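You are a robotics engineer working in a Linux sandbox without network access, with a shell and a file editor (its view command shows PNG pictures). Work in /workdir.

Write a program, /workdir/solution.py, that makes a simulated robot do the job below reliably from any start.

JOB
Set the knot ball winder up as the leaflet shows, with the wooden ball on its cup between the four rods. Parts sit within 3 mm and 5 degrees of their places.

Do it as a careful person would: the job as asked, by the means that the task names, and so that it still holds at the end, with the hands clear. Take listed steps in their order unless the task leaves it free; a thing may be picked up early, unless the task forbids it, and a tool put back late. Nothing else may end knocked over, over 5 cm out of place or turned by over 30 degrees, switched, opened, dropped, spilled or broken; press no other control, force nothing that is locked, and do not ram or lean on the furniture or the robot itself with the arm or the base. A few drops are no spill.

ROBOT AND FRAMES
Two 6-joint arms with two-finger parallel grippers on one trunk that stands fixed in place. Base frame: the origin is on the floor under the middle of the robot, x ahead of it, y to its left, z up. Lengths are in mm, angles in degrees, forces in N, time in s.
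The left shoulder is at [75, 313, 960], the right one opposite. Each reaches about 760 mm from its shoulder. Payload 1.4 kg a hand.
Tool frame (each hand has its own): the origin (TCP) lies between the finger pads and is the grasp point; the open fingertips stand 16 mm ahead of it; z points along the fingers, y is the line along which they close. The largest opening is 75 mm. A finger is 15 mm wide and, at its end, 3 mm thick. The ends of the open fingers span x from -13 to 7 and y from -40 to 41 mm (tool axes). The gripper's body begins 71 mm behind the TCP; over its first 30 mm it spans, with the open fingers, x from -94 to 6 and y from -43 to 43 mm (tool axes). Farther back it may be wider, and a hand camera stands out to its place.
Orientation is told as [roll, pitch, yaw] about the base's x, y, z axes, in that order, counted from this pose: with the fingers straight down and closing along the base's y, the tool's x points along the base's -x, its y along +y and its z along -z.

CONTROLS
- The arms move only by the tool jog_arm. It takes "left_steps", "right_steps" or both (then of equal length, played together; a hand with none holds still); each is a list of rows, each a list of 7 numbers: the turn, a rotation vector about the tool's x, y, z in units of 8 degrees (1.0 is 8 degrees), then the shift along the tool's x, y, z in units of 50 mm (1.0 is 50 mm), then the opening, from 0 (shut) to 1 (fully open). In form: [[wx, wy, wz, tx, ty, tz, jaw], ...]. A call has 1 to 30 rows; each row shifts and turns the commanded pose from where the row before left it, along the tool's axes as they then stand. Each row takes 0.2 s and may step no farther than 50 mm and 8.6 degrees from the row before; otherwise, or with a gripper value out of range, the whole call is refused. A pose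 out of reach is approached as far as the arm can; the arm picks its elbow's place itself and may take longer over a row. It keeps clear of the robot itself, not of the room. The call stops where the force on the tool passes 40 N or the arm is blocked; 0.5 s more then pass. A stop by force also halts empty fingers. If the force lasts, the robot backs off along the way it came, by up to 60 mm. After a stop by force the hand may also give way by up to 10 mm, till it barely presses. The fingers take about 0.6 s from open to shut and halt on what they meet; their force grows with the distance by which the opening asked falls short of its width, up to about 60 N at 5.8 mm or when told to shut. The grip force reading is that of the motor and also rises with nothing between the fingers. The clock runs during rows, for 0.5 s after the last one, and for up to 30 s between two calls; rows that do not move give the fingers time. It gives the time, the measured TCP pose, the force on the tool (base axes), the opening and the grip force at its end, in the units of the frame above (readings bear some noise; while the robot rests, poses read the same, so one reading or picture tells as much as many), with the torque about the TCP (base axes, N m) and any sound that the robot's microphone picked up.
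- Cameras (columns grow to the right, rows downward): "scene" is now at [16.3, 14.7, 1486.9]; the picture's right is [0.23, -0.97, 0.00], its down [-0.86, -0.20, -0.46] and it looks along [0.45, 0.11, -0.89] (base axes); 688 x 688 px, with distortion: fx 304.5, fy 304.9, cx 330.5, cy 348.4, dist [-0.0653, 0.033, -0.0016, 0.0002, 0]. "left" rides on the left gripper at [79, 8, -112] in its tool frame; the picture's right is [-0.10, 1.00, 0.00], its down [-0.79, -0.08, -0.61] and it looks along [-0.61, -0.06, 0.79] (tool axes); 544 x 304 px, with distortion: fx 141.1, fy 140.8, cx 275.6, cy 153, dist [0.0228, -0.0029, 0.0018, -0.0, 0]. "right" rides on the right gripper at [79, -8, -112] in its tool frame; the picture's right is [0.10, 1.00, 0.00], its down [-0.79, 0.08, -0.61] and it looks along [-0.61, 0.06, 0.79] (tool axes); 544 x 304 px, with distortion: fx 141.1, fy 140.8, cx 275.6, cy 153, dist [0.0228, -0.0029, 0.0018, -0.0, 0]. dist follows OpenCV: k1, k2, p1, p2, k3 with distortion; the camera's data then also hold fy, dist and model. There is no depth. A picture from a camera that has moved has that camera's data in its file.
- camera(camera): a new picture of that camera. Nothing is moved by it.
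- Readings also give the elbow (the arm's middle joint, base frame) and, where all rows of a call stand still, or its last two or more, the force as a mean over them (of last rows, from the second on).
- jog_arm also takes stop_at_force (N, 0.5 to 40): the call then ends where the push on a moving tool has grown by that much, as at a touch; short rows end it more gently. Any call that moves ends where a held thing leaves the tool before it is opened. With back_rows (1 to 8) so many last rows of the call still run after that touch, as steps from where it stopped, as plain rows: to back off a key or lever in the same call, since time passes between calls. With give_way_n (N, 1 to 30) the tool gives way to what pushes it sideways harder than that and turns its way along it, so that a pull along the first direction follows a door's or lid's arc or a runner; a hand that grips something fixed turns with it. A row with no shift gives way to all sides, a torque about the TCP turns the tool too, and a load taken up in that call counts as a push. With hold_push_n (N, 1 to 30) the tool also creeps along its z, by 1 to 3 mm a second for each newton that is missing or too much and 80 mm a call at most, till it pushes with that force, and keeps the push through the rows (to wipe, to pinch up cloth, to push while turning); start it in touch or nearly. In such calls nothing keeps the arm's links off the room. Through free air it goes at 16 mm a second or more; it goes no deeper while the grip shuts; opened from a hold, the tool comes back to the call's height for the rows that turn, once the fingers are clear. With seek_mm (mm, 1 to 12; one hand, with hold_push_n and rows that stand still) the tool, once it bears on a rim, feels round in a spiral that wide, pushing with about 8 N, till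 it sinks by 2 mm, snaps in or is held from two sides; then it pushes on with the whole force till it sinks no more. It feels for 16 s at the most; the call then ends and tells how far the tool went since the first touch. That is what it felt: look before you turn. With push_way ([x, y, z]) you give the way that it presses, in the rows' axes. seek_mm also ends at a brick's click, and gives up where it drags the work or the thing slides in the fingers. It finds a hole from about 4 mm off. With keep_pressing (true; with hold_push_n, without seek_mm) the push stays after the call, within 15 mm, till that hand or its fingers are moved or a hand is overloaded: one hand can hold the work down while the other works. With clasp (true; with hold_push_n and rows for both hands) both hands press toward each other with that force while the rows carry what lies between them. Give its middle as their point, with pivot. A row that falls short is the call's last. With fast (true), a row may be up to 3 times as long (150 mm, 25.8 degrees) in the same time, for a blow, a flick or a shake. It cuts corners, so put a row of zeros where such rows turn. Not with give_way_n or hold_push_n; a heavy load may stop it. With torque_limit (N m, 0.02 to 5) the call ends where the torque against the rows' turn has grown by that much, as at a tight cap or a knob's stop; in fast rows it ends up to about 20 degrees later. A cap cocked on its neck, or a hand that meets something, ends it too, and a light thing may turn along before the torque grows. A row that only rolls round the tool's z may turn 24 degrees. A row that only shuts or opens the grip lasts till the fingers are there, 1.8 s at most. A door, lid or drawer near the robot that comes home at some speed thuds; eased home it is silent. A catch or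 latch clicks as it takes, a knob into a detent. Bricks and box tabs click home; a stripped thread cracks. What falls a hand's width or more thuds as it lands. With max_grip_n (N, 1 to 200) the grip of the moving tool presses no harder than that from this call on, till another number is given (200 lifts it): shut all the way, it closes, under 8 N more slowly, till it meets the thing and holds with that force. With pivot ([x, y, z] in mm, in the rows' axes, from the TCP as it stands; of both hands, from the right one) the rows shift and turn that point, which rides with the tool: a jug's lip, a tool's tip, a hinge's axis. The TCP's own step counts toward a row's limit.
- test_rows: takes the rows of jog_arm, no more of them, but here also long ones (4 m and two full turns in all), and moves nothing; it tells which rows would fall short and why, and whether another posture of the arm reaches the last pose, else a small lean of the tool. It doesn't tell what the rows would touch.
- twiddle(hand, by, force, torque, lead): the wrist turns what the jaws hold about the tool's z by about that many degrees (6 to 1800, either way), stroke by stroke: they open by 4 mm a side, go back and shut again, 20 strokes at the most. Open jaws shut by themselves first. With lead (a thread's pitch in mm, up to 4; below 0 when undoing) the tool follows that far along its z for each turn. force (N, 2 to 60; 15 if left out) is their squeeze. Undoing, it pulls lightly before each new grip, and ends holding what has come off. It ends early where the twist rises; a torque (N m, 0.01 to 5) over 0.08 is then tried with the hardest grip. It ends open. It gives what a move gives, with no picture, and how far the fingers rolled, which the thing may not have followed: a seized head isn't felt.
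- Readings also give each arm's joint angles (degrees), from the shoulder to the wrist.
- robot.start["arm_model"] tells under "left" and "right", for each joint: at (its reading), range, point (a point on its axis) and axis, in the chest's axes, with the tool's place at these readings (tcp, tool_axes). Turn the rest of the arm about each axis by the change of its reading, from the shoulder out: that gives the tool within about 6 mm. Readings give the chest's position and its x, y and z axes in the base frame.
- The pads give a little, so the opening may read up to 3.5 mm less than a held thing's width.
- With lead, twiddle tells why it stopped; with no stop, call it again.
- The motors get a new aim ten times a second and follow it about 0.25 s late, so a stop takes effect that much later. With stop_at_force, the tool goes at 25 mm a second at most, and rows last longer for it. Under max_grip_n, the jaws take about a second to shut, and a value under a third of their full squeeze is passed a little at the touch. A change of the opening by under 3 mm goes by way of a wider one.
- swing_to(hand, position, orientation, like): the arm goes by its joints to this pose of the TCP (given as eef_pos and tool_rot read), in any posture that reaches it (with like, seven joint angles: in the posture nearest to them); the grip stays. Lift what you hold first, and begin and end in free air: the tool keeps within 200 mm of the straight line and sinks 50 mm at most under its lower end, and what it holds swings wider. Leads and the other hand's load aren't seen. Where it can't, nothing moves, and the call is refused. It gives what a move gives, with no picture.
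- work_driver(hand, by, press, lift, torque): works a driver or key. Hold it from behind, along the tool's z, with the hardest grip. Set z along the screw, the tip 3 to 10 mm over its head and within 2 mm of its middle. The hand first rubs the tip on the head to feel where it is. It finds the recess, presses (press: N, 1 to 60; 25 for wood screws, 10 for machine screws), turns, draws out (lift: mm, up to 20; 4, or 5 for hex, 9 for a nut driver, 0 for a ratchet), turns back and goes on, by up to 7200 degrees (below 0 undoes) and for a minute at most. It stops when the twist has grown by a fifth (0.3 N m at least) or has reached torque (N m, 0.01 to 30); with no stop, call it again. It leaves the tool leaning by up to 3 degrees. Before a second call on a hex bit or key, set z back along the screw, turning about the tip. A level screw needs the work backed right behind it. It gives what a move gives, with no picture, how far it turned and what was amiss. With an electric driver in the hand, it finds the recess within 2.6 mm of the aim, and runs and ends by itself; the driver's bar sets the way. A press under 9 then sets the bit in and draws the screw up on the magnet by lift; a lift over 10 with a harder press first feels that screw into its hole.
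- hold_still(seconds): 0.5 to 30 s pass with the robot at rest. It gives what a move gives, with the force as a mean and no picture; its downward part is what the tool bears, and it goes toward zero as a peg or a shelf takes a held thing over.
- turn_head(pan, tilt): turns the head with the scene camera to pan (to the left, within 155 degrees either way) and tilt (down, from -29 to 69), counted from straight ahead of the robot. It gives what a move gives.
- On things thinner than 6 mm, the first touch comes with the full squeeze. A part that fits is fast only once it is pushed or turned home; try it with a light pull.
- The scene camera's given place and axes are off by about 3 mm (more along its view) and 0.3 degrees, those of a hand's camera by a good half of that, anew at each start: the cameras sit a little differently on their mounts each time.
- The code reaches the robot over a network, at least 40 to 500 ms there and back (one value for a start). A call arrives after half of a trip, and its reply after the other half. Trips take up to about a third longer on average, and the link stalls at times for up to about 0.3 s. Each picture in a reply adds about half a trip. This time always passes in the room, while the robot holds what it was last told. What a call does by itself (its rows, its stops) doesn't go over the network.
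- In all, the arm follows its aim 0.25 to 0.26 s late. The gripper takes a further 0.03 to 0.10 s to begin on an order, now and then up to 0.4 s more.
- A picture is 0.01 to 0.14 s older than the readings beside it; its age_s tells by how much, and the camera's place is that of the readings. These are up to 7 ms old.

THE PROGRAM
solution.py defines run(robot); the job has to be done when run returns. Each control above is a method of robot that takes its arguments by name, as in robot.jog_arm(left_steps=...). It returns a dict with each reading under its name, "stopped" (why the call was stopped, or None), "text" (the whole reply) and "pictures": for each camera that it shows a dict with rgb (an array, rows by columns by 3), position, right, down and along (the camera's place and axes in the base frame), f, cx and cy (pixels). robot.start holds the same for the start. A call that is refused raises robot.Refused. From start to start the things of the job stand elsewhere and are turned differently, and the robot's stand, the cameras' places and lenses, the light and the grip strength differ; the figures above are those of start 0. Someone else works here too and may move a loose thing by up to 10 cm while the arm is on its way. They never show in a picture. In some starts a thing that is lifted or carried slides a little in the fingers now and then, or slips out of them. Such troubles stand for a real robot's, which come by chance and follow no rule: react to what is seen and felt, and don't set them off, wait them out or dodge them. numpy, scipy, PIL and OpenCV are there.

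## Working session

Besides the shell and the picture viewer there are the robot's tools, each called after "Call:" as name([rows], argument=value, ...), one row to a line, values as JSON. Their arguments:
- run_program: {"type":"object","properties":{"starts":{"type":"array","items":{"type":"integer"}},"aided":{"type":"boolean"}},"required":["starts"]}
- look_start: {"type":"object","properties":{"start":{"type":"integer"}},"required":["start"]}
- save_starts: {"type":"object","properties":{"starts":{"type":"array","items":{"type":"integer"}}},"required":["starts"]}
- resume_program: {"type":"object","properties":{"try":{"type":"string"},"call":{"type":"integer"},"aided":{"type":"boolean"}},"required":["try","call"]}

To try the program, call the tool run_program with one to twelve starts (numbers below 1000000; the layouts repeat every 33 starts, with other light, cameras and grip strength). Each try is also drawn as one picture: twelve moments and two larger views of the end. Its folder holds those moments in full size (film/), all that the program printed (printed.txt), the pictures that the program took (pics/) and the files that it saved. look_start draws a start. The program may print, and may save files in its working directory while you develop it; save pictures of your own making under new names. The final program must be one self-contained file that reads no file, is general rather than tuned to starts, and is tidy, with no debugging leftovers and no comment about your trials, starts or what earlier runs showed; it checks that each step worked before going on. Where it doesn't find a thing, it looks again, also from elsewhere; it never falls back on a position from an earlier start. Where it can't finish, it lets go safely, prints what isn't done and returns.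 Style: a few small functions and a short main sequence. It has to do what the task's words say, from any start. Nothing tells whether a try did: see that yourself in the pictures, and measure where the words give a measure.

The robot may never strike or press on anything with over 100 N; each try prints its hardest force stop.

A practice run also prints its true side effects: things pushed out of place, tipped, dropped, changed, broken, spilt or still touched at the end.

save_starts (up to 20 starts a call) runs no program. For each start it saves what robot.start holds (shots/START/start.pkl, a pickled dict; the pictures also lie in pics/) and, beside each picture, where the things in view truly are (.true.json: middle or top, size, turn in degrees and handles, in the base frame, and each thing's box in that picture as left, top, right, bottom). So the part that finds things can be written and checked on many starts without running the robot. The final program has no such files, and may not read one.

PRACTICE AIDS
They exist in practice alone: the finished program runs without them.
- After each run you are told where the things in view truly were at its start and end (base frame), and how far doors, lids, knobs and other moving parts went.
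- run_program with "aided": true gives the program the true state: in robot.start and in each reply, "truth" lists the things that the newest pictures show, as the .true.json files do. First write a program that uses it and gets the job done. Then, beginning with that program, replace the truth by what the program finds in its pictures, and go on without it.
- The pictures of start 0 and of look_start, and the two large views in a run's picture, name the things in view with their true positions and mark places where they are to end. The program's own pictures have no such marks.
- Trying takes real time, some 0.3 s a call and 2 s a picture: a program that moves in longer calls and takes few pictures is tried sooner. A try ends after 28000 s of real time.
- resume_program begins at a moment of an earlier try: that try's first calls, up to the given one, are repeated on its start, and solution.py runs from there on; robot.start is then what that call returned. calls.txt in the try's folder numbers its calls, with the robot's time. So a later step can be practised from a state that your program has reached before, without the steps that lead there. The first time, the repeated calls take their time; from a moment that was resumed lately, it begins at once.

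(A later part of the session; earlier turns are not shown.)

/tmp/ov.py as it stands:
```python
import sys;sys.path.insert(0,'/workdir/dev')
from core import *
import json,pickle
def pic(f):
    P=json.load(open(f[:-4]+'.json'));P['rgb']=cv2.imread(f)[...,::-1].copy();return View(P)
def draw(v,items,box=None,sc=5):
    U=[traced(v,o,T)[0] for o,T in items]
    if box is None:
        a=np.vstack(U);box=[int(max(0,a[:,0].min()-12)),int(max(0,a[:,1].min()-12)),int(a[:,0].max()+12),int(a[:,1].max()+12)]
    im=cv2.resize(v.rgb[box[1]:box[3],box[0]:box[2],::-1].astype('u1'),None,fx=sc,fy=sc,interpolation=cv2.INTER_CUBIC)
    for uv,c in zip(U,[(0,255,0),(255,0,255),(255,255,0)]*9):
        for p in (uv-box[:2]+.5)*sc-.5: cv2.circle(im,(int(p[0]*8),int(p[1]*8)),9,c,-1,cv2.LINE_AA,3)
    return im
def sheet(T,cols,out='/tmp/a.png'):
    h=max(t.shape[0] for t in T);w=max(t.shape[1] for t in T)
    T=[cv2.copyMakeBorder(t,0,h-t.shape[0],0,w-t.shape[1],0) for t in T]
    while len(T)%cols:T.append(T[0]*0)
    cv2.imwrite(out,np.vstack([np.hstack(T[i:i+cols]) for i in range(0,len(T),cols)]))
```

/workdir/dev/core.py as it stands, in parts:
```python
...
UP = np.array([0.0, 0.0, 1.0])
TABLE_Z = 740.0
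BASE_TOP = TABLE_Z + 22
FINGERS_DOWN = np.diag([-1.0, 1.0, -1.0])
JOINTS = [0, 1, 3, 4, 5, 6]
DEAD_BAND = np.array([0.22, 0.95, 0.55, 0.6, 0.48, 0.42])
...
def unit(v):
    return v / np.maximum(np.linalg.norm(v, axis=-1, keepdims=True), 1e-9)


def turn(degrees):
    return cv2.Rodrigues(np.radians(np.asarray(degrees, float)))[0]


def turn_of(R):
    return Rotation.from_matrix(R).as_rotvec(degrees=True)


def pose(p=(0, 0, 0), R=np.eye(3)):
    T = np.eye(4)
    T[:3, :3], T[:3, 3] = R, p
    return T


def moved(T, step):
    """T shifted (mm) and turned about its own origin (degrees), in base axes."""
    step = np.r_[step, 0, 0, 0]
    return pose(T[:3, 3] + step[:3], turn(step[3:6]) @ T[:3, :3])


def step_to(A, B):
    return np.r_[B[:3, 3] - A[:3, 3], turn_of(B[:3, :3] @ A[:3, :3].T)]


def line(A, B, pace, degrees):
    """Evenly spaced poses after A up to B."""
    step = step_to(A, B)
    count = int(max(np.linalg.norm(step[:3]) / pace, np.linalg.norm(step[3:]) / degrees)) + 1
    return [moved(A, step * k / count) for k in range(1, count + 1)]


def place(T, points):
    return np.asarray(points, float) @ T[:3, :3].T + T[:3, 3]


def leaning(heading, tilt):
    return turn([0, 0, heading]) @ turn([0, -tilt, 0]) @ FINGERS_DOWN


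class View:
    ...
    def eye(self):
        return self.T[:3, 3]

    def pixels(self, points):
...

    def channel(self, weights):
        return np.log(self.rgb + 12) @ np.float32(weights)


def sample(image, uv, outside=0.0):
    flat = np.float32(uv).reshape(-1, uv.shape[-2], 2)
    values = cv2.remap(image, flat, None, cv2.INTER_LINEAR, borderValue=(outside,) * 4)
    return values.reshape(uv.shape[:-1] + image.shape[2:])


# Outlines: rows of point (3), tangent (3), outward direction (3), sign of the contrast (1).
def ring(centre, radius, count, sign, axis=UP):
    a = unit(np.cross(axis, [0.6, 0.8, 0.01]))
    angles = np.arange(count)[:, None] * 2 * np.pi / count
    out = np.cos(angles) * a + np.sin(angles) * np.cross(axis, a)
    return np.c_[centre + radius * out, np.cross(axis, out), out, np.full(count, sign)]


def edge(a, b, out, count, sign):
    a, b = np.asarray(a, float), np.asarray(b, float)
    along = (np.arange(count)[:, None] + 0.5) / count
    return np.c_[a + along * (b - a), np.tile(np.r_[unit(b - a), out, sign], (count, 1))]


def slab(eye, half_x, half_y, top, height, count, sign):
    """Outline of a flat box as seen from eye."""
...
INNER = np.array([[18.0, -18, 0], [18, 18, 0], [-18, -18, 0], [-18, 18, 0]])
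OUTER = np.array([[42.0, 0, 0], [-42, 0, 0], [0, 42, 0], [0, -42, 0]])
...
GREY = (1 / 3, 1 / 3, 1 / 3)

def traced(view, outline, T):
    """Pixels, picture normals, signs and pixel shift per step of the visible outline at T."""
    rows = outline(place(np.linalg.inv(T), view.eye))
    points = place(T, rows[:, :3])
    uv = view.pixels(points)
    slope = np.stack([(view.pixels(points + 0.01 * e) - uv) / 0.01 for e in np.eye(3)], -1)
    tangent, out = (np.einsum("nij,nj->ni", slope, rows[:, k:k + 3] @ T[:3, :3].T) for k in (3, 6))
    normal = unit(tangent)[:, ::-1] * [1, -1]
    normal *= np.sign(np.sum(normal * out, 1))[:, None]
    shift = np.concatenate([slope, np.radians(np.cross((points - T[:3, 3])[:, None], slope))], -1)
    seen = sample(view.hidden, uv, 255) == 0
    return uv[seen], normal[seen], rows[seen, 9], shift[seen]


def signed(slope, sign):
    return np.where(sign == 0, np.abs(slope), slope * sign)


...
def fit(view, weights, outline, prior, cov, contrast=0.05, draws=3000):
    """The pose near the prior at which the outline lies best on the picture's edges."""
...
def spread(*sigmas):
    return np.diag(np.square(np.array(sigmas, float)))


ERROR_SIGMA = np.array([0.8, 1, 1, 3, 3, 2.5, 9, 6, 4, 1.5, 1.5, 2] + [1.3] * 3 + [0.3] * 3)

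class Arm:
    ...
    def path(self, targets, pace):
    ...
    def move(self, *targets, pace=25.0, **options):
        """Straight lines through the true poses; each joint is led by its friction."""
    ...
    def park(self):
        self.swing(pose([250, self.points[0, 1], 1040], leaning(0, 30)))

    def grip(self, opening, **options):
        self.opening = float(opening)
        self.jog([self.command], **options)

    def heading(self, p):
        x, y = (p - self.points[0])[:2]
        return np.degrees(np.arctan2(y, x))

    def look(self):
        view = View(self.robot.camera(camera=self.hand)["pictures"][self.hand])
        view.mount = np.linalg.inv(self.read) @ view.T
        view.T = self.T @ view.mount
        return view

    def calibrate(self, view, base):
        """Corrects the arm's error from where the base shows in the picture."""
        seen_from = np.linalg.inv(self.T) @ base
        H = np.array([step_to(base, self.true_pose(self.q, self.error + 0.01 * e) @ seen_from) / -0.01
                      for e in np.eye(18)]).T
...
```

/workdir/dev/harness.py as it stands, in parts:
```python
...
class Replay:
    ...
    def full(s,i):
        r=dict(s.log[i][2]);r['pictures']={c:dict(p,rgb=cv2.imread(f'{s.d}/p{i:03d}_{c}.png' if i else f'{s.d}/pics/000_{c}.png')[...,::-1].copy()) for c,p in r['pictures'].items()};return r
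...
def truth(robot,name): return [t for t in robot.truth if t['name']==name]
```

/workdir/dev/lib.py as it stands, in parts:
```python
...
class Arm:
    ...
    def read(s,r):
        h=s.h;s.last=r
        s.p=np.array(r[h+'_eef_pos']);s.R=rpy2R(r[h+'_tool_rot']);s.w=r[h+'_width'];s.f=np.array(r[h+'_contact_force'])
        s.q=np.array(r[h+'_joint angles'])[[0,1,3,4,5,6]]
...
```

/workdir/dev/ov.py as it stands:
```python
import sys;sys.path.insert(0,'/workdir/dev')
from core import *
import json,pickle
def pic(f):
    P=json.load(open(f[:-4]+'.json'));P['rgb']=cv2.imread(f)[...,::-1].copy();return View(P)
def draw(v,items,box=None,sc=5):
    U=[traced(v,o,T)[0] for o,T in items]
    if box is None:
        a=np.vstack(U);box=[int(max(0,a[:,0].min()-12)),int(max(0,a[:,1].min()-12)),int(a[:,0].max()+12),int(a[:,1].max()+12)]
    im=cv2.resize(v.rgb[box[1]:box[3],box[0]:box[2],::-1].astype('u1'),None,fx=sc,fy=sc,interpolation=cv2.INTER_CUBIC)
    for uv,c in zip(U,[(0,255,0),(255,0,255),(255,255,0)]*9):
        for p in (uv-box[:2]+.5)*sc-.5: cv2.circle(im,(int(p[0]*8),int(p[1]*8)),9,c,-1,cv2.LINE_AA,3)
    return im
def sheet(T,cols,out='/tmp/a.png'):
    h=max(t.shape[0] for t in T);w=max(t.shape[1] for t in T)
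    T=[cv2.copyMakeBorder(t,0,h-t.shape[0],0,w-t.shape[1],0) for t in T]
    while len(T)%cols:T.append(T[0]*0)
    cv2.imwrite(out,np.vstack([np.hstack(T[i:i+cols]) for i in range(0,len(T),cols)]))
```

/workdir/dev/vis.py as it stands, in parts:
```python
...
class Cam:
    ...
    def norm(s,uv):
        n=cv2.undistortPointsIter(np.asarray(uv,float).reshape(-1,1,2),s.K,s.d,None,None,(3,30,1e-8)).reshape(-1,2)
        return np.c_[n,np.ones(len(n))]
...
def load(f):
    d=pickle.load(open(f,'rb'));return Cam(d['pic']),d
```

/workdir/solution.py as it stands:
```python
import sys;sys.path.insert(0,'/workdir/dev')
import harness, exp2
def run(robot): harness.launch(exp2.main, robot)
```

```bash
cd /workdir; cat > /tmp/s.py <<'E'
import sys;sys.path.insert(0,'/workdir/dev')
from ov import *
S=pickle.load(open('runs/013_start7/S.pkl','rb'));O=[]
# orthographic-like rectification on the tool's plane y=y0 (side) or x=x0 (front)
def rect(v,T,axis,c):
    a,z=np.meshgrid(np.arange(-160,160,.5),np.arange(-300,40,.5))
    P=np.dstack([a,a*0+c,z]) if axis=='y' else np.dstack([a*0+c,a,z])
    im=np.clip(255*(sample(v.rgb,v.pixels(place(T,P)))/255)**.55,0,255).astype('u1')[...,::-1].copy()
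    for g in range(-150,151,50):cv2.line(im,((g+160)*2,0),((g+160)*2,680),(0,200,0),1);cv2.putText(im,str(g),((g+160)*2,12),0,.45,(0,0,255))
    for g in range(-300,41,50):cv2.line(im,(0,(g+300)*2),(640,(g+300)*2),(0,200,0),1);cv2.putText(im,str(g),(0,(g+300)*2),0,.45,(0,0,255))
    return im
for v,T in S:print(place(np.linalg.inv(T),v.eye))
O=[rect(*S[0],'y',0),rect(*S[1],'y',0),rect(*S[3],'x',-30)]
sheet(O,3)
E
rm -f /tmp/a.png; python3 /tmp/s.py
```

```text
[ -59.77805799  293.11150142 -165.69608568]
[  63.48508925  238.78232688 -237.22347043]
[-293.02518928  173.55496449  -32.91465717]
[-334.50732219   31.80663377  -62.3081177 ]
```

View /tmp/a.png

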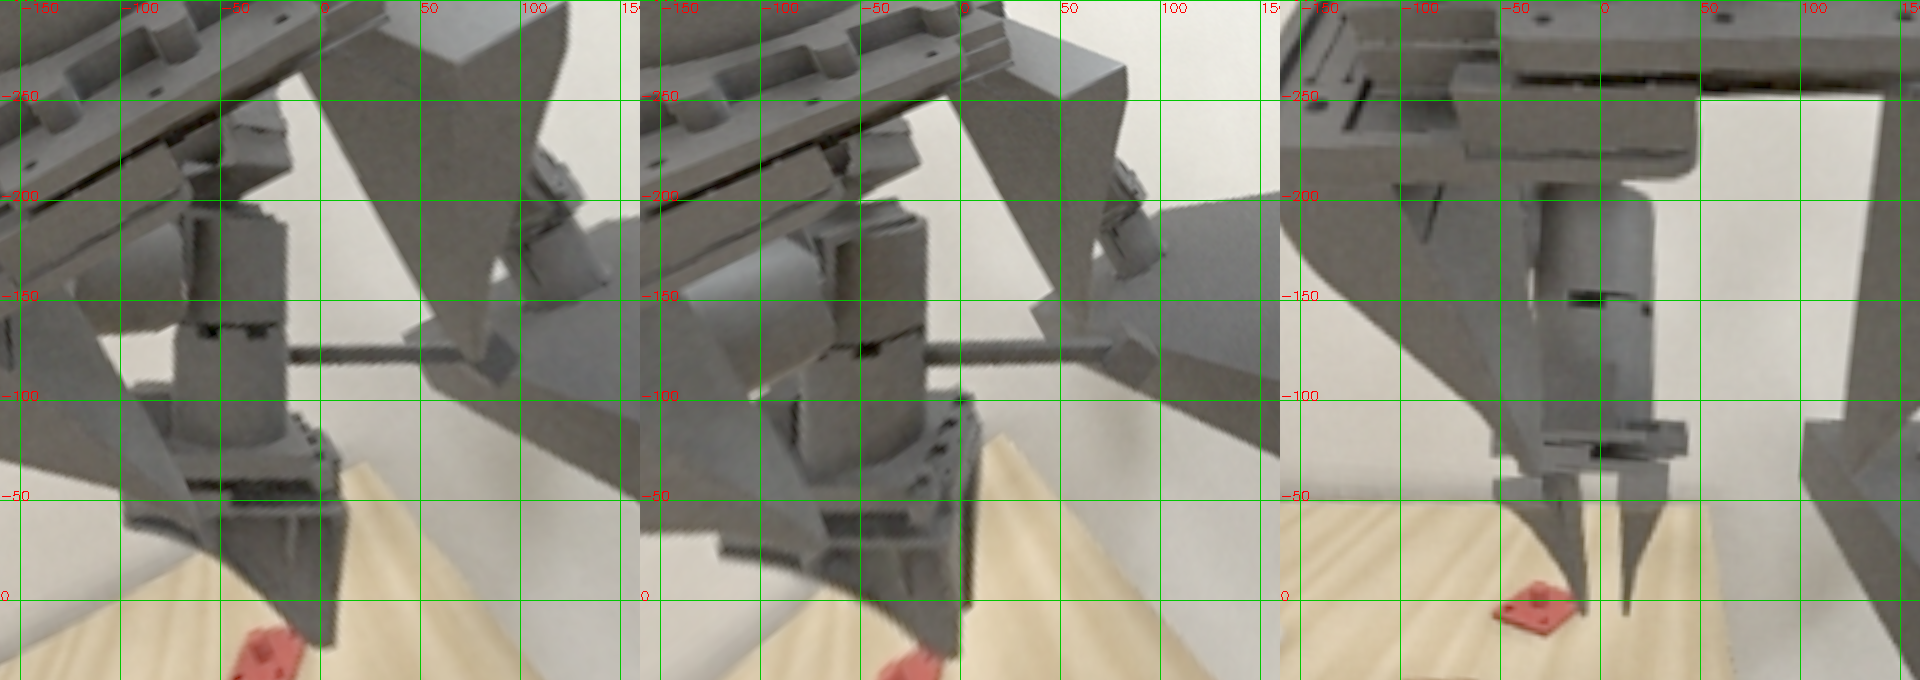

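```bash
cd /workdir; cat > /tmp/s.py <<'E'
import sys;sys.path.insert(0,'/workdir/dev')
from ov import *
O=[]
for s in (0,1,3,5,6,8,10,11):
    d=pickle.load(open(f'runs/007_start{s}/scene0.pkl','rb'));v=View(d['pic'])
    x,y=np.meshgrid(np.arange(900,180,-2.),np.arange(480,-500,-2.),indexing='ij')
    im=sample(v.rgb,v.pixels(np.dstack([x,y,x*0+750])))[...,::-1].astype('u1').copy()
    cv2.putText(im,f'{s} f{v.K[0,0]:.0f} z{v.eye[2]:.0f}',(5,18),0,.6,(0,255,0),2);O.append(im)
sheet(O,4)
E
rm -f /tmp/a.png; python3 /tmp/s.py
```

```text
(no output)
```

View /tmp/a.png

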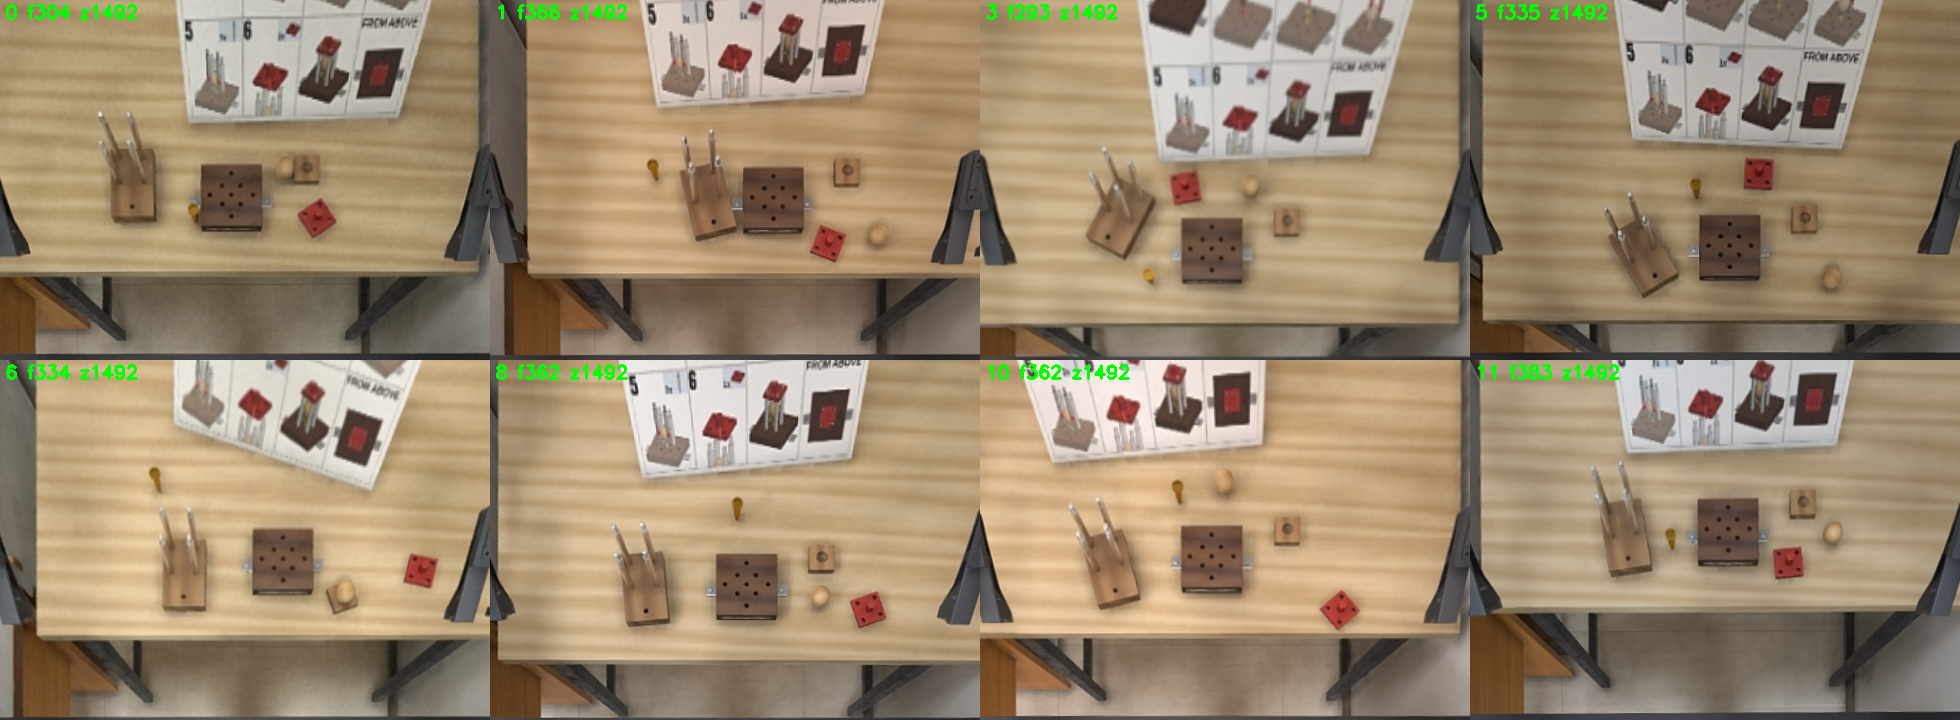

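```bash
cd /workdir; cat > /tmp/t2.py <<'E'
import sys;sys.path.insert(0,'/workdir/dev')
from ov import *
np.set_printoptions(precision=2,suppress=True)
def ld(n): return View(pickle.load(open(f'runs/006_start7/{n}.pkl','rb'))['pic'])
def side(v,c,w,z0,z1,sc=10):
    u=unit((v.eye-c)*[1,1,0]);s=np.cross(UP,u)
    z,a=np.meshgrid(np.arange(z1,z0,-1/sc),np.arange(-w,w,1/sc),indexing='ij')
    uv=v.pixels(c+a[...,None]*s+z[...,None]*UP)
    im=cv2.remap(v.rgb,np.float32(uv),None,cv2.INTER_CUBIC).clip(0,255).astype('u1')[...,::-1].copy()
    for g in range(0,z1,5):cv2.line(im,(0,(z1-g)*sc),(25,(z1-g)*sc),(0,255,0));cv2.putText(im,str(g),(26,(z1-g)*sc),0,.4,(0,255,0))
    return im
def sides(eye,r,z0,z1,n,sign,c=np.zeros(3)):
    d=(eye-c)*[1,1,0];u=unit(d);s=np.cross(UP,u);k=min(r/np.linalg.norm(d),.99);P=[]
    for sg in(1,-1):
        o=u*k+sg*s*np.sqrt(1-k*k);P.append(edge(c+r*o+z0*UP,c+r*o+z1*UP,o,n,sign))
    return np.vstack(P)
def arc(eye,r,z,n,sign,near=1,c=np.zeros(3),span=(-1.2,1.2)):
    u=unit((eye-c)*[1,1,0])*near;a=np.linspace(*span,n)[:,None];o=np.cos(a)*u+np.sin(a)*np.cross(UP,u)
    return np.c_[c+z*UP+r*o,np.cross(UP,o),o,np.full(n,sign)]
def post(eye): return np.vstack([sides(eye,4,0,11,4,-1),arc(eye,4,0,6,-1),sides(eye,6,15,28,5,-1),arc(eye,6,14,2,-1,span=(-1.1,1.1)),arc(eye,11,36,2,-1,span=(-1.1,1.1)),arc(eye,11,36,2,-1,span=(-.85,.85)),sides(eye,11,36,42,2,-1),arc(eye,11,42,10,-1,-1)])
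def keeper(eye): return np.vstack([slab(eye,28,28,6,6,12,-1)]+[ring(c+6*UP,5,8,0) for c in INNER]+[arc(eye,7,26,6,0,1),arc(eye,7,26,6,0,-1),sides(eye,7,6,26,4,0),arc(eye,7,6,6,0,1)])
def ball(eye): 
    d=np.linalg.norm(eye);return ring(eye*(19/d)**2,19*np.sqrt(1-(19/d)**2),36,0,eye/d)
T=[]
for n in('post_close','post60'):
    v=ld(n);P=pose([353,224,740]);F=fit(v,(.5,.5,-1),post,P,spread(10,10,6,.1,.1,.1),.08);print(F.share,step_to(P,F.T));T.append(draw(v,[(post,F.T)],sc=9))
for n in('keep_close','keep100','keep_side'):
    v=ld(n);P=pose([408,-258,740],turn([0,0,62]));F=fit(v,(1,-1,0),keeper,P,spread(15,15,10,3,3,3),.08,20000);print(F.share,step_to(P,F.T));T.append(draw(v,[(keeper,F.T)],sc=6))
v=pic('runs/011_start7/pics/024_left.png');P=pose([499,-82,759]);F=fit(v,GREY,ball,P,spread(10,10,6,.1,.1,.1),.03);print(F.share,step_to(P,F.T));T.append(draw(v,[(ball,F.T)],sc=8))
sheet(T,3)
E
rm -f /tmp/a.png; python3 /tmp/t2.py
```

```text
0.6617342714681967 [13.25 -3.39 -6.81  0.   -0.    0.  ]
0.6395532160898277 [ 6.02 -2.45 -6.54  0.   -0.   -0.  ]
0.4880462803446338 [ 5.39  1.83 -4.02 -1.16 -3.58 -0.02]
0.4555080632132672 [ 8.06  1.69  4.16 -2.01 -3.59 -0.47]
0.4720610705290162 [ 3.94  4.47  8.41 -1.23 -4.37 -0.53]
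0.5716707972169783 [-2.09  5.67 -4.56 -0.    0.   -0.  ]
```

View /tmp/a.png

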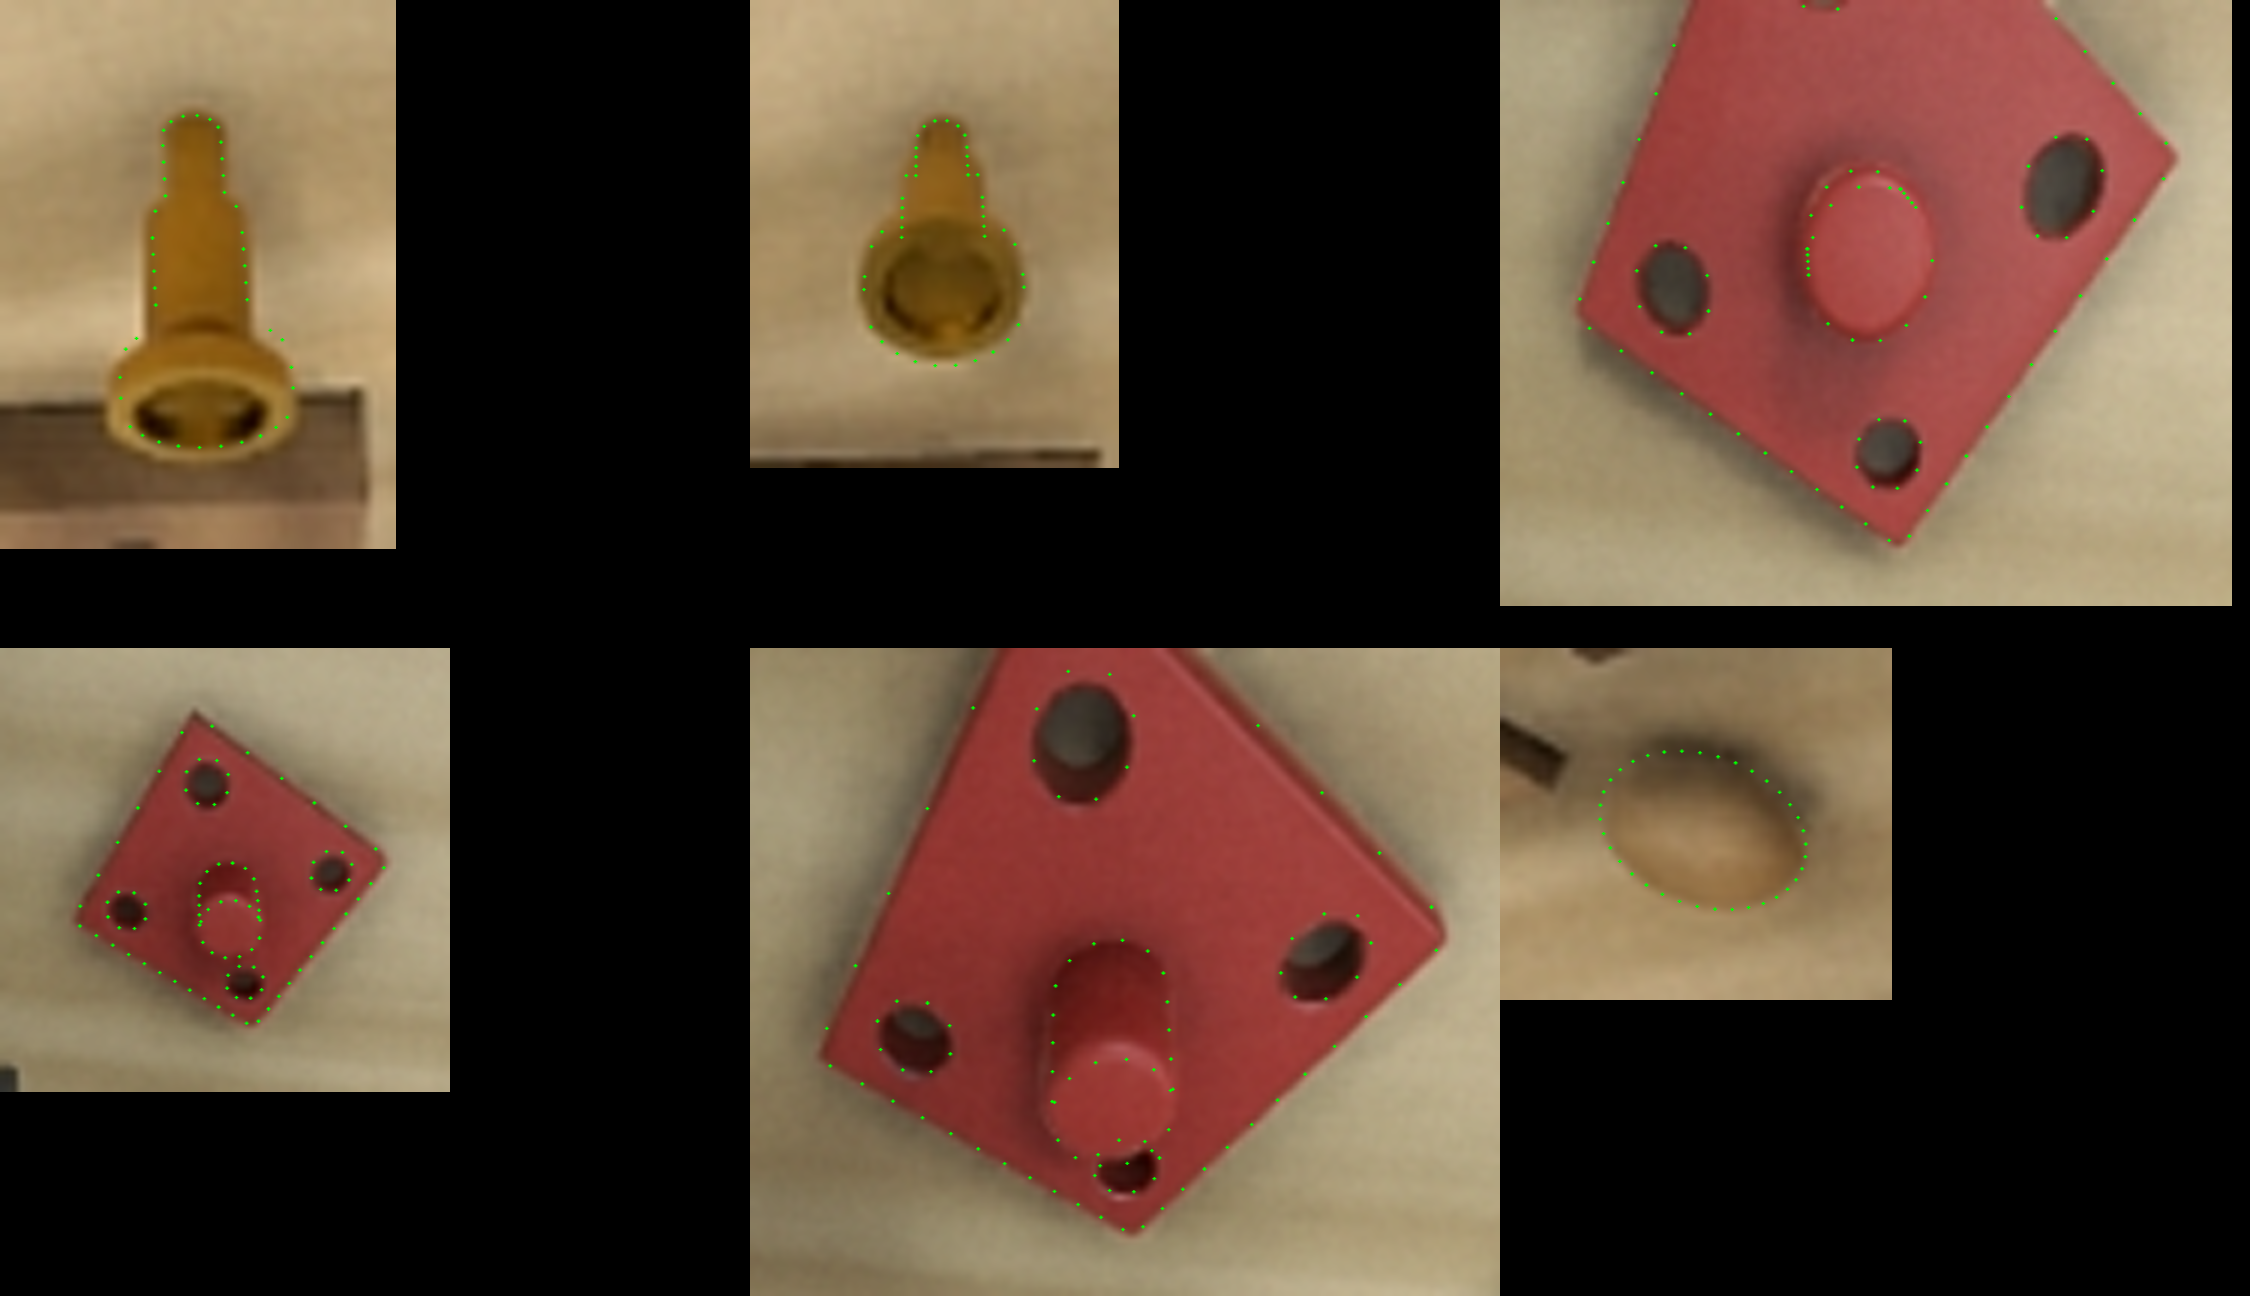

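```bash
cd /workdir; python3 - <<'E'
s=open('dev/core.py').read()
s=s.replace('''        return np.log(self.rgb + 12) @ np.float32(weights)
''','''        light = cv2.GaussianBlur(self.rgb.mean(2), (0, 0), 12) + 12
        return self.rgb @ np.float32(weights) / light
''')
open('dev/core.py','w').write(s)
E
cat > /tmp/t3.py <<'E'
exec(open('/tmp/t2.py').read().split('T=[]')[0])
from scipy.optimize import minimize
def gaps(v,w,o,T):
    im=v.channel(w);uv,n,s,sh=traced(v,o,T);off=np.arange(-3,3.01,.125)
    sl=signed(gaussian_filter1d(sample(im,uv[:,None]+n[:,None]*off[:,None]),4,axis=1,order=1),s[:,None])[:,10:-10]
    return off[10:-10][sl.argmax(1)]/np.linalg.norm(np.einsum('ni,nij->nj',n,sh[:,:,:2]),axis=1)
import glob
for f in sorted(glob.glob('runs/013_start7/pics/*_[lr]*.png'))[2:8]:
    v=pic(f);P=pose([400,15,762]);F=fit(v,GREY,base_outline,P,spread(12,12,8,2,2,2),.08,30000)
    g=gaps(v,GREY,lambda e:np.vstack([ring(c,4.45,10,1) for c in [np.zeros(3),*INNER,*OUTER]]),F.T)
    print('base',F.share,np.median(g),np.median(gaps(v,GREY,lambda e:slab(e,60,60,0,22,22,1),F.T)))
W=(1,-1.3,0)
for n in('keep_close','keep100','keep_side'):
  v=ld(n)
  for th in (5,6,7,8):
    o=lambda eye:np.vstack([slab(eye,28,28,th,6,12,-1)]+[ring(c+th*UP,4.7,8,0) for c in INNER]+[arc(eye,7,26,6,0,1),arc(eye,7,26,6,0,-1),sides(eye,7,th,26,4,0),arc(eye,7,th,6,0,1)])
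    P=pose([408,-258,740],turn([0,0,62]));F=fit(v,W,o,P,spread(15,15,10,3,3,3),.08,20000)
    print(n,th,round(F.share,2),np.median(gaps(v,GREY,lambda e:np.vstack([ring(c+th*UP,4.7,8,1) for c in INNER]),F.T)),np.median(gaps(v,W,lambda e:slab(e,28,28,th,6,12,-1),F.T)))
W=(.3,.6,-1.45);T=[]
for n in('post_close','post60'):
  v=ld(n);R=[]
  for r in (6,6.5,7):
   for zs in (13,14,15,16):
    for zc in (35,36,37,38):
        o=lambda eye:np.vstack([sides(eye,4,0,9,4,-1),arc(eye,4,0,6,-1),sides(eye,r,zs+1,26,5,-1),arc(eye,r,zs,2,-1,span=(-1.1,1.1)),arc(eye,r,zs,2,-1,span=(-.9,.9)),arc(eye,11,zc,2,-1,span=(-1.1,1.1)),arc(eye,11,zc,2,-1,span=(-.85,.85)),sides(eye,11,zc,42,2,-1),arc(eye,11,42,10,-1,-1)])
        P=pose([353,224,740]);F=fit(v,W,o,P,spread(10,10,10,1,1,.1),.05,1500);R.append((round(F.share,2),r,zs,zc,step_to(P,F.T),draw(v,[(o,F.T)],sc=12)))
  R.sort(key=lambda r:-r[0]);[print(n,r[:5]) for r in R[:5]];T.append(R[0][5])
sheet(T,2)
E
rm -f /tmp/a.png; python3 /tmp/t3.py
```

```text
base 0.8802755033608641 0.15139672467240628 0.0
base 0.9345397230135792 0.12728863679029953 0.0
base 0.900002137412009 0.0 0.0
base 0.8989044204925462 -0.15167418911259412 0.0
base 0.9561722046645985 0.0 0.0
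base 0.8997845379602072 0.0 0.0
keep_close 5 0.59 0.1841049396514032 0.0
keep_close 6 0.59 0.20453012546520236 0.0
keep_close 7 0.6 0.17722648388117657 0.0
keep_close 8 0.59 0.18148243106560613 0.0
keep100 5 0.49 -0.40692567272023883 0.0
keep100 6 0.49 -0.43833559444847003 0.0
keep100 7 0.5 -0.4070049125322256 0.0
keep100 8 0.5 -0.4070010752438656 0.0
keep_side 5 0.55 -0.1008717908209339 0.0
keep_side 6 0.55 -0.10190490862963424 0.0
keep_side 7 0.55 -0.11639971840077348 0.0
keep_side 8 0.56 -0.14448822613852952 0.0
post_close (np.float64(0.87), 6.5, 14, 38, array([11.48, -2.49, -5.38,  1.01, -0.43, -0.  ]))
post_close (np.float64(0.87), 7, 15, 38, array([11.85, -2.6 , -5.68,  1.15, -0.35, -0.  ]))
post_close (np.float64(0.87), 7, 16, 38, array([11.58, -2.53, -5.52,  1.09, -0.42, -0.  ]))
post_close (np.float64(0.86), 7, 14, 38, array([11.92, -2.61, -5.72,  1.09, -0.29, -0.  ]))
post_close (np.float64(0.85), 6.5, 14, 36, array([ 2.98, -0.03,  2.51,  0.99, -0.22, -0.  ]))
post60 (np.float64(0.88), 6, 13, 37, array([ 5.33, -2.02, -6.37,  0.36, -0.73,  0.  ]))
post60 (np.float64(0.88), 6, 13, 38, array([ 4.85, -1.86, -5.61,  0.22, -0.94, -0.  ]))
post60 (np.float64(0.88), 6, 14, 38, array([ 4.49, -1.75, -5.28,  0.27, -0.81, -0.  ]))
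post60 (np.float64(0.87), 6, 14, 37, array([ 4.99, -1.92, -5.99,  0.36, -0.67,  0.  ]))
post60 (np.float64(0.87), 6, 15, 38, array([ 3.85, -1.55, -4.66,  0.34, -0.58, -0.  ]))
```

```bash
cd /workdir; python3 - <<'E'
s=open('dev/core.py').read()
head=s[:s.index('# Outlines: rows')]
fitpart=s[s.index('def traced('):s.index('ERROR_SIGMA =')]
head=head.replace('''    def channel(self, weights):''','''    def hide(self, points, rim=1):
        hull = cv2.convexHull(np.int32(np.round(self.pixels(points))))
        cv2.fillConvexPoly(self.hidden, hull, 255)
        cv2.polylines(self.hidden, [hull], True, 255, 1 + rim)

    def channel(self, weights):''')
models='''# Outlines are rows of a point, its tangent, the outward direction and the sign of the contrast.
def ring(centre, radius, count, sign, axis=UP):
    a = unit(np.cross(axis, [0.6, 0.8, 0.01]))
    angles = np.arange(count)[:, None] * 2 * np.pi / count
    out = np.cos(angles) * a + np.sin(angles) * np.cross(axis, a)
    return np.c_[centre + radius * out, np.cross(axis, out), out, np.full(count, sign)]


def edge(a, b, out, count, sign):
    a, b = np.asarray(a, float), np.asarray(b, float)
    along = (np.arange(count)[:, None] + 0.5) / count
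    return np.c_[a + along * (b - a), np.tile(np.r_[unit(b - a), out, sign], (count, 1))]


def arc(toward, radius, z, angles, sign):
    """Points of a level circle at these angles either side of a direction."""
    ahead, angles = unit(toward * [1, 1, 0]), np.radians(np.r_[angles, np.negative(angles)])[:, None]
    out = np.cos(angles) * ahead + np.sin(angles) * np.cross(UP, ahead)
    return np.c_[z * UP + radius * out, np.cross(UP, out), out, np.full(len(out), sign)]


def flanks(eye, radius, z0, z1, count, sign):
    """The two silhouette lines of an upright cylinder."""
    angle = np.degrees(np.arccos(min(1.0, radius / np.hypot(*eye[:2]))))
    return np.vstack([edge(radius * out + z0 * UP, radius * out + z1 * UP, out, count, sign)
                      for out in arc(eye, 1, 0, [angle], sign)[:, :3]])


def slab(eye, half_x, half_y, top, count, sign):
    """The top edges of a flat box; those that face the eye have no sure contrast."""
    parts = []
    for out in np.array([[1.0, 0, 0], [0, 1, 0], [-1, 0, 0], [0, -1, 0]]):
        middle, side = out * [half_x, half_y, 0] + top * UP, np.cross(UP, out) * [half_x, half_y, 0]
        facing = (eye - middle) @ out > 0
        parts.append(edge(middle - side, middle + side, out, count // 2 if facing else count, 0 if facing else sign))
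    return np.vstack(parts)


def shifted(outline, eye, by):
    return outline(eye - by) + np.r_[by, np.zeros(7)]


INNER = np.array([[18.0, -18, 0], [18, 18, 0], [-18, -18, 0], [-18, 18, 0]])
OUTER = np.array([[42.0, 0, 0], [-42, 0, 0], [0, 42, 0], [0, -42, 0]])
SLOTS = np.array([[0.0, 24, -PEG], [0, -24, -PEG], [48, 24, -PEG], [48, -24, -PEG]])


def base_outline(eye):
    holes = [ring(c, 4.45, 10, 1) for c in [np.zeros(3), *INNER, *OUTER]]
    return np.vstack(holes + [slab(eye, 60, 60, 0, 22, 1)])


def block_outline(eye):
    return np.vstack([slab(eye, 66, 42, 0, 20, 1), ring([-48, 0, 0], 4.45, 10, 1)])


def standing_rod_outline(eye):
    return np.vstack([flanks(eye, 6, 16, 100, 12, 0), arc(eye, 6, PEG, [0, 30, 60], 0), arc(eye, 6, 102, [15, 45], 0),
                      flanks(eye, 4, 104, 115, 3, 0), arc(eye, 4, 115, [15, 45], 0), arc(-eye, 3.5, 116, [15, 45], 0)])


def rod_outline(eye):
    return np.vstack([standing_rod_outline(eye), flanks(eye, 4, 1, 8, 3, 0), arc(eye, 4, 0.7, [0, 20, 40, 60], 0)])


def post_outline(eye):
    return np.vstack([flanks(eye, 4, 0, 8, 3, -1), arc(eye, 4, 0.3, [0, 25, 50], -1), arc(eye, 6.5, PEG, [52, 66], -1),
                      flanks(eye, 6.5, 16, 26, 4, -1), arc(eye, 11, 37, [48, 62, 76], -1),
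                      flanks(eye, 11, 37, 42, 2, -1), arc(-eye, 11, 42, [8, 24, 40, 56, 72], -1)])


def ball_outline(eye):
    k = 19 / np.linalg.norm(eye)
    return ring(eye * k * k, 19 * np.sqrt(1 - k * k), 36, 0, unit(eye))


def keeper_outline(eye):
    return np.vstack([slab(eye, 28, 28, 6, 12, -1), *[ring(c + 6 * UP, 4.6, 8, -1) for c in INNER],
                      arc(eye, 7, 6, [15, 45], 0), flanks(eye, 7, 6, 26, 3, 0), ring(26 * UP, 7, 8, 0)])


GREY, YELLOW, RED = (1 / 3, 1 / 3, 1 / 3), (0.3, 0.6, -1.45), (1, -1.3, 0)


class Kind:
    """A sort of thing. Its solid is a stack of (half x, half y, corner radius, bottom, top)."""

    def __init__(self, name, solid, outline=None, colour=GREY, contrast=0.05, grip=None, width=None, play=None):
        self.name, self.solid, self.outline, self.colour, self.contrast = name, solid, outline, colour, contrast
        self.grip, self.width, self.play = grip, width, play
        out = ring(np.zeros(3), 1, 12, 0)[:, :3]
        self.shells = [np.vstack([np.sign(out) * [x, y, 0] + r * out + z * UP for z in (z0, (z0 + z1) / 2, z1)])
                       for x, y, r, z0, z1 in solid]

    def distance(self, T, points):
        local = place(np.linalg.inv(T), points)
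        gaps = []
        for x, y, r, z0, z1 in self.solid:
            beside = np.abs(local[..., :2]) - [x, y]
            beside = np.linalg.norm(np.maximum(beside, 0), axis=-1) + np.minimum(beside.max(-1), 0) - r
            gaps.append(np.maximum(beside, np.abs(local[..., 2] - (z0 + z1) / 2) - (z1 - z0) / 2).min())
        return min(gaps)


BASE = Kind("base", [(60, 60, 0, -22, 0)], base_outline, GREY, 0.08)
BLOCK = Kind("rod block", [(66, 42, 0, -22, 0)], block_outline, GREY, 0.04)
ROD = Kind("rod", [(0, 0, 6, 0, 116)], rod_outline, GREY, 0.04, grip=90, width=12, play=20)
POST = Kind("cup post", [(0, 0, 6.5, 0, 37), (0, 0, 11, 37, 42)], post_outline, YELLOW, 0.05, grip=39.5, width=22, play=22)
BALL = Kind("ball", [(0, 0, 19, -10, 10), (0, 0, 14, -19, 19)], ball_outline, GREY, 0.03, grip=0, width=38, play=22)
KEEPER = Kind("keeper", [(28, 28, 0, 0, 6), (0, 0, 7, 6, 26)], keeper_outline, RED, 0.06, grip=23, width=14, play=22)
PAD = np.array([-2.0, 0, 5])
FINGER = [(16, -13, 3), (6, -20, 4), (-6, -30, 7), (-18, -42, 10), (-30, -55, 14), (-42, -75, 20), (-55, -95, 28)]


def finger_points(opening, side):
    return np.array([[x, side * (opening / 2 + y), z] for z, far, thick in FINGER
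                     for x in np.linspace(7, far, 2 - far // 9) for y in (0, thick)])


def box_points(low, high):
    return np.stack(np.meshgrid(*[np.linspace(a, b, 2 + (b - a) // 14) for a, b in zip(low, high)]), -1).reshape(-1, 3)


BODY = box_points((-94, -43, -101), (6, 43, -58))
BACK = np.vstack([box_points((0, -20, -130), (100, 20, -104)), box_points((-130, -35, -190), (-15, 35, -110))])


def hand_points(opening):
    return np.vstack([finger_points(opening, 1), finger_points(opening, -1), BODY, BACK])


'''
head=head.replace("BASE_TOP = TABLE_Z + 22\n","BASE_TOP = TABLE_Z + 22\nPEG = 15.0\n")
arm=s[s.index('ERROR_SIGMA ='):]
arm=arm.replace('''        view.T = self.T @ view.mount
        return view

    def calibrate''','''        view.T = self.T @ view.mount
        for points in (finger_points(self.width, 1), finger_points(self.width, -1), BODY):
            view.hide(place(self.T, points))
        view.hidden[215:] = 255
        return view

    def calibrate''')
open('dev/core.py','w').write(head+models+fitpart+arm)
E
cat > dev/exp3.py <<'E'
from core import *
from harness import truth
import pickle,copy
K=np.array([80,80,80,10,10,10.])
def about(T,point,axes,sig):
    """covariance of a step of T for shifts along and turns about axes through point"""
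    J=np.zeros((6,6));J[:3,:3]=axes;J[3:,3:]=axes
    J[:3,3:]=np.radians(np.cross(axes.T,T[:3,3]-point)).T
    return J@spread(*sig)@J.T
def main(robot):
    L,R=Arm(robot,'left'),Arm(robot,'right');R.park();L.park()
    rest=truth(robot,'ball rest')[0]['centre'];b=np.array([rest[0]-55,rest[1]+150,762.]);base=pose(b)
    tb=truth(robot,'rod block')[0];B=pose([*tb['centre'][:2],762],turn([0,0,tb['yaw']+90]))
    a=L;a.held=None;V=[]
    def cal(pr=True):
        v=a.look();T0=a.T;h=v.hidden.copy()
        if a.held is not None:v.hide(place(a.T@a.held,ROD.shells[0]))
        f=a.calibrate(v,base);v.hidden=h
        if pr:print(f'  #{robot.n} cal {a.hand} {f.share:.2f} {f.count}',step_to(T0,a.T))
        return v
    def tr(): return [(t['centre'],t['tilt']) for t in truth(robot,'winding rod') if np.linalg.norm(np.array(t['centre'])-place(a.T@a.held,[0,0,58]))<20]
    def inhand(v,keep=False):
        T=a.T@a.held;f=fit(v,GREY,rod_outline,T,about(T,place(a.T,PAD),a.T[:3,:3],(1.5,1.5,1.5,.5,1.5,.5)),.04,500)
        print(f'  #{robot.n} hand {f.share:.2f} {f.count}',step_to(T,f.T),'sd',np.sqrt(np.diag(f.cov)),'mid',place(f.T,[0,0,58]),tr());V.append((v,T,f.T))
        if keep:a.held=np.linalg.inv(a.T)@f.T
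    h=a.heading(b);u=turn([0,0,h])[:,0]
    for d,z,t,dh in((0,150,25,0),(20,130,35,20),(20,130,20,-20)):
        a.move(pose(b+u*d+UP*z,leaning(h+dh,t)));cal()
    out=lambda eye:np.vstack([block_outline(eye)]+[shifted(standing_rod_outline,eye,c) for c in SLOTS])
    slot=SLOTS[1];h=a.heading(place(B,slot))
    def grasp(): Rr=leaning(h,30);return pose(place(B,slot)+UP*ROD.grip-Rr@PAD,Rr)
    a.opening=32
    for up in(60,25,0):
        a.move(moved(grasp(),[0,0,up]),pace=25 if up>30 else 10);v=cal()
        f=fit(v,GREY,out,B,spread(4,4,2,.5,.5,2),.04);print(f'  #{robot.n} block {f.share:.2f} {f.count}',step_to(B,f.T));B=f.T
    print('miss',step_to(a.T,grasp()))
    a.grip(0);a.held=np.linalg.inv(a.T)@B@pose(slot);print('width',a.width)
    inhand(a.look())
    a.move(moved(a.T,[0,0,25]),pace=6);inhand(a.look(),True);a.move(moved(a.T,[0,0,100]));inhand(a.look())
    hole=b+INNER[0];Ry=turn([0,0,a.heading(hole)-h])@B[:3,:3];Ry=turn([0,0,turn_of(Ry)[2]])
    tool=lambda d:pose(hole+d,Ry)@np.linalg.inv(a.held)
    tip=lambda:(a.T@a.held)[:3,3]-hole
    a.move(tool([0,0,120]),tool([0,0,25]));inhand(cal())
    rng=np.random.default_rng(1)
    for k in range(24):
        off=np.zeros(3) if k<4 else np.r_[rng.uniform(-3,3,2),0]
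        a.move(tool(off+[0,0,10]),tool(off+[0,0,3.5]),pace=5);cal(False);es=[]
        for i in range(4):
            es.append(np.hypot(*(tip()-off)[:2]))
            if es[-1]<.8:break
            a.move(tool(off+[0,0,3]))
        t0=tip()
        a.move(tool(off+[0,0,-6]),pace=2.5);t1=tip();F=a.force
        v=cal(False);t1=tip()
        s=f'{k} #{robot.n} off {off[:2]} settle {np.array(es)} t0 {t0} t1 {t1} F {F}'
        if t1[2]>-2.5:
            e=-t1*[1,1,0];a.move(tool(unit(e)*5+[0,0,-6]),pace=1.5);s+=f' drag {tip()}'
        print(s,'IN' if tip()[2]<-2.5 else 'out')
        if k%6==0:inhand(v)
        a.move(tool(tip()*[1,1,0]+[0,0,8]),pace=5)
    inhand(cal())
    pickle.dump(V[:8],open('V.pkl','wb'))
E
sed -i 's/exp2/exp3/g' solution.py
```

```text
(no output)
```

Call:
run_program(starts=[7], aided=true)

```text
start 7: the program ran to its end; ended at 223 s after 197 calls; force stops 0; side effects: fj rod3 is still touched; picture: runs/014_start7/film.png
truly, at the start (base frame, mm): winding rod middle [528.0, 186.0, 805.0], turned -105.0 degrees; winding rod middle [516.0, 140.0, 805.0], turned -105.0 degrees; winding rod middle [482.0, 199.0, 805.0], turned -105.0 degrees; winding rod middle [470.0, 152.0, 805.0], turned -105.0 degrees; cup post middle [353.0, 224.0, 761.0], turned 121.0 degrees; wooden ball middle [499.0, -82.0, 759.0], turned 52.0 degrees; keeper plate middle [408.0, -258.0, 753.0], turned 62.0 degrees; cord end fuser plug middle [330.0, 603.0, 830.0], turned 180.0 degrees; ball rest middle [455.0, -135.0, 746.0], turned -90.0 degrees; cord end fuser cord middle [329.0, 691.0, 760.0]; rod block middle [476.0, 175.0, 751.0], turned -105.0 degrees; cord end fuser middle [250.0, 850.0, 813.0], turned 180.0 degrees; leaflet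 middle [699.0, -14.0, 873.0], turned -92.0 degrees; fuser power key middle [325.0, 880.0, 792.0], slid to -0.0 (shut 0.0, open 2.0)
truly, at the end (base frame, mm): winding rod middle [528.0, 186.0, 805.0], turned -105.0 degrees; winding rod middle [516.0, 140.0, 805.0], turned -105.0 degrees; winding rod middle [482.0, 199.0, 805.0], turned -105.0 degrees; winding rod middle [412.0, -3.0, 825.0], turned -123.0 degrees; cup post middle [353.0, 224.0, 761.0], turned 121.0 degrees; wooden ball middle [499.0, -82.0, 759.0], turned 52.0 degrees; keeper plate middle [408.0, -258.0, 753.0], turned 62.0 degrees; ball rest middle [455.0, -135.0, 746.0], turned -90.0 degrees; rod block middle [476.0, 175.0, 751.0], turned -105.0 degrees; leaflet middle [699.0, -14.0, 873.0], turned -92.0 degrees
truly, parts that move: fuser power key slides from 0 (shut) to 2 (open) mm: -0 at the start, -0 to -0 on the way, -0 at the end
real 273s cpu 10s
```

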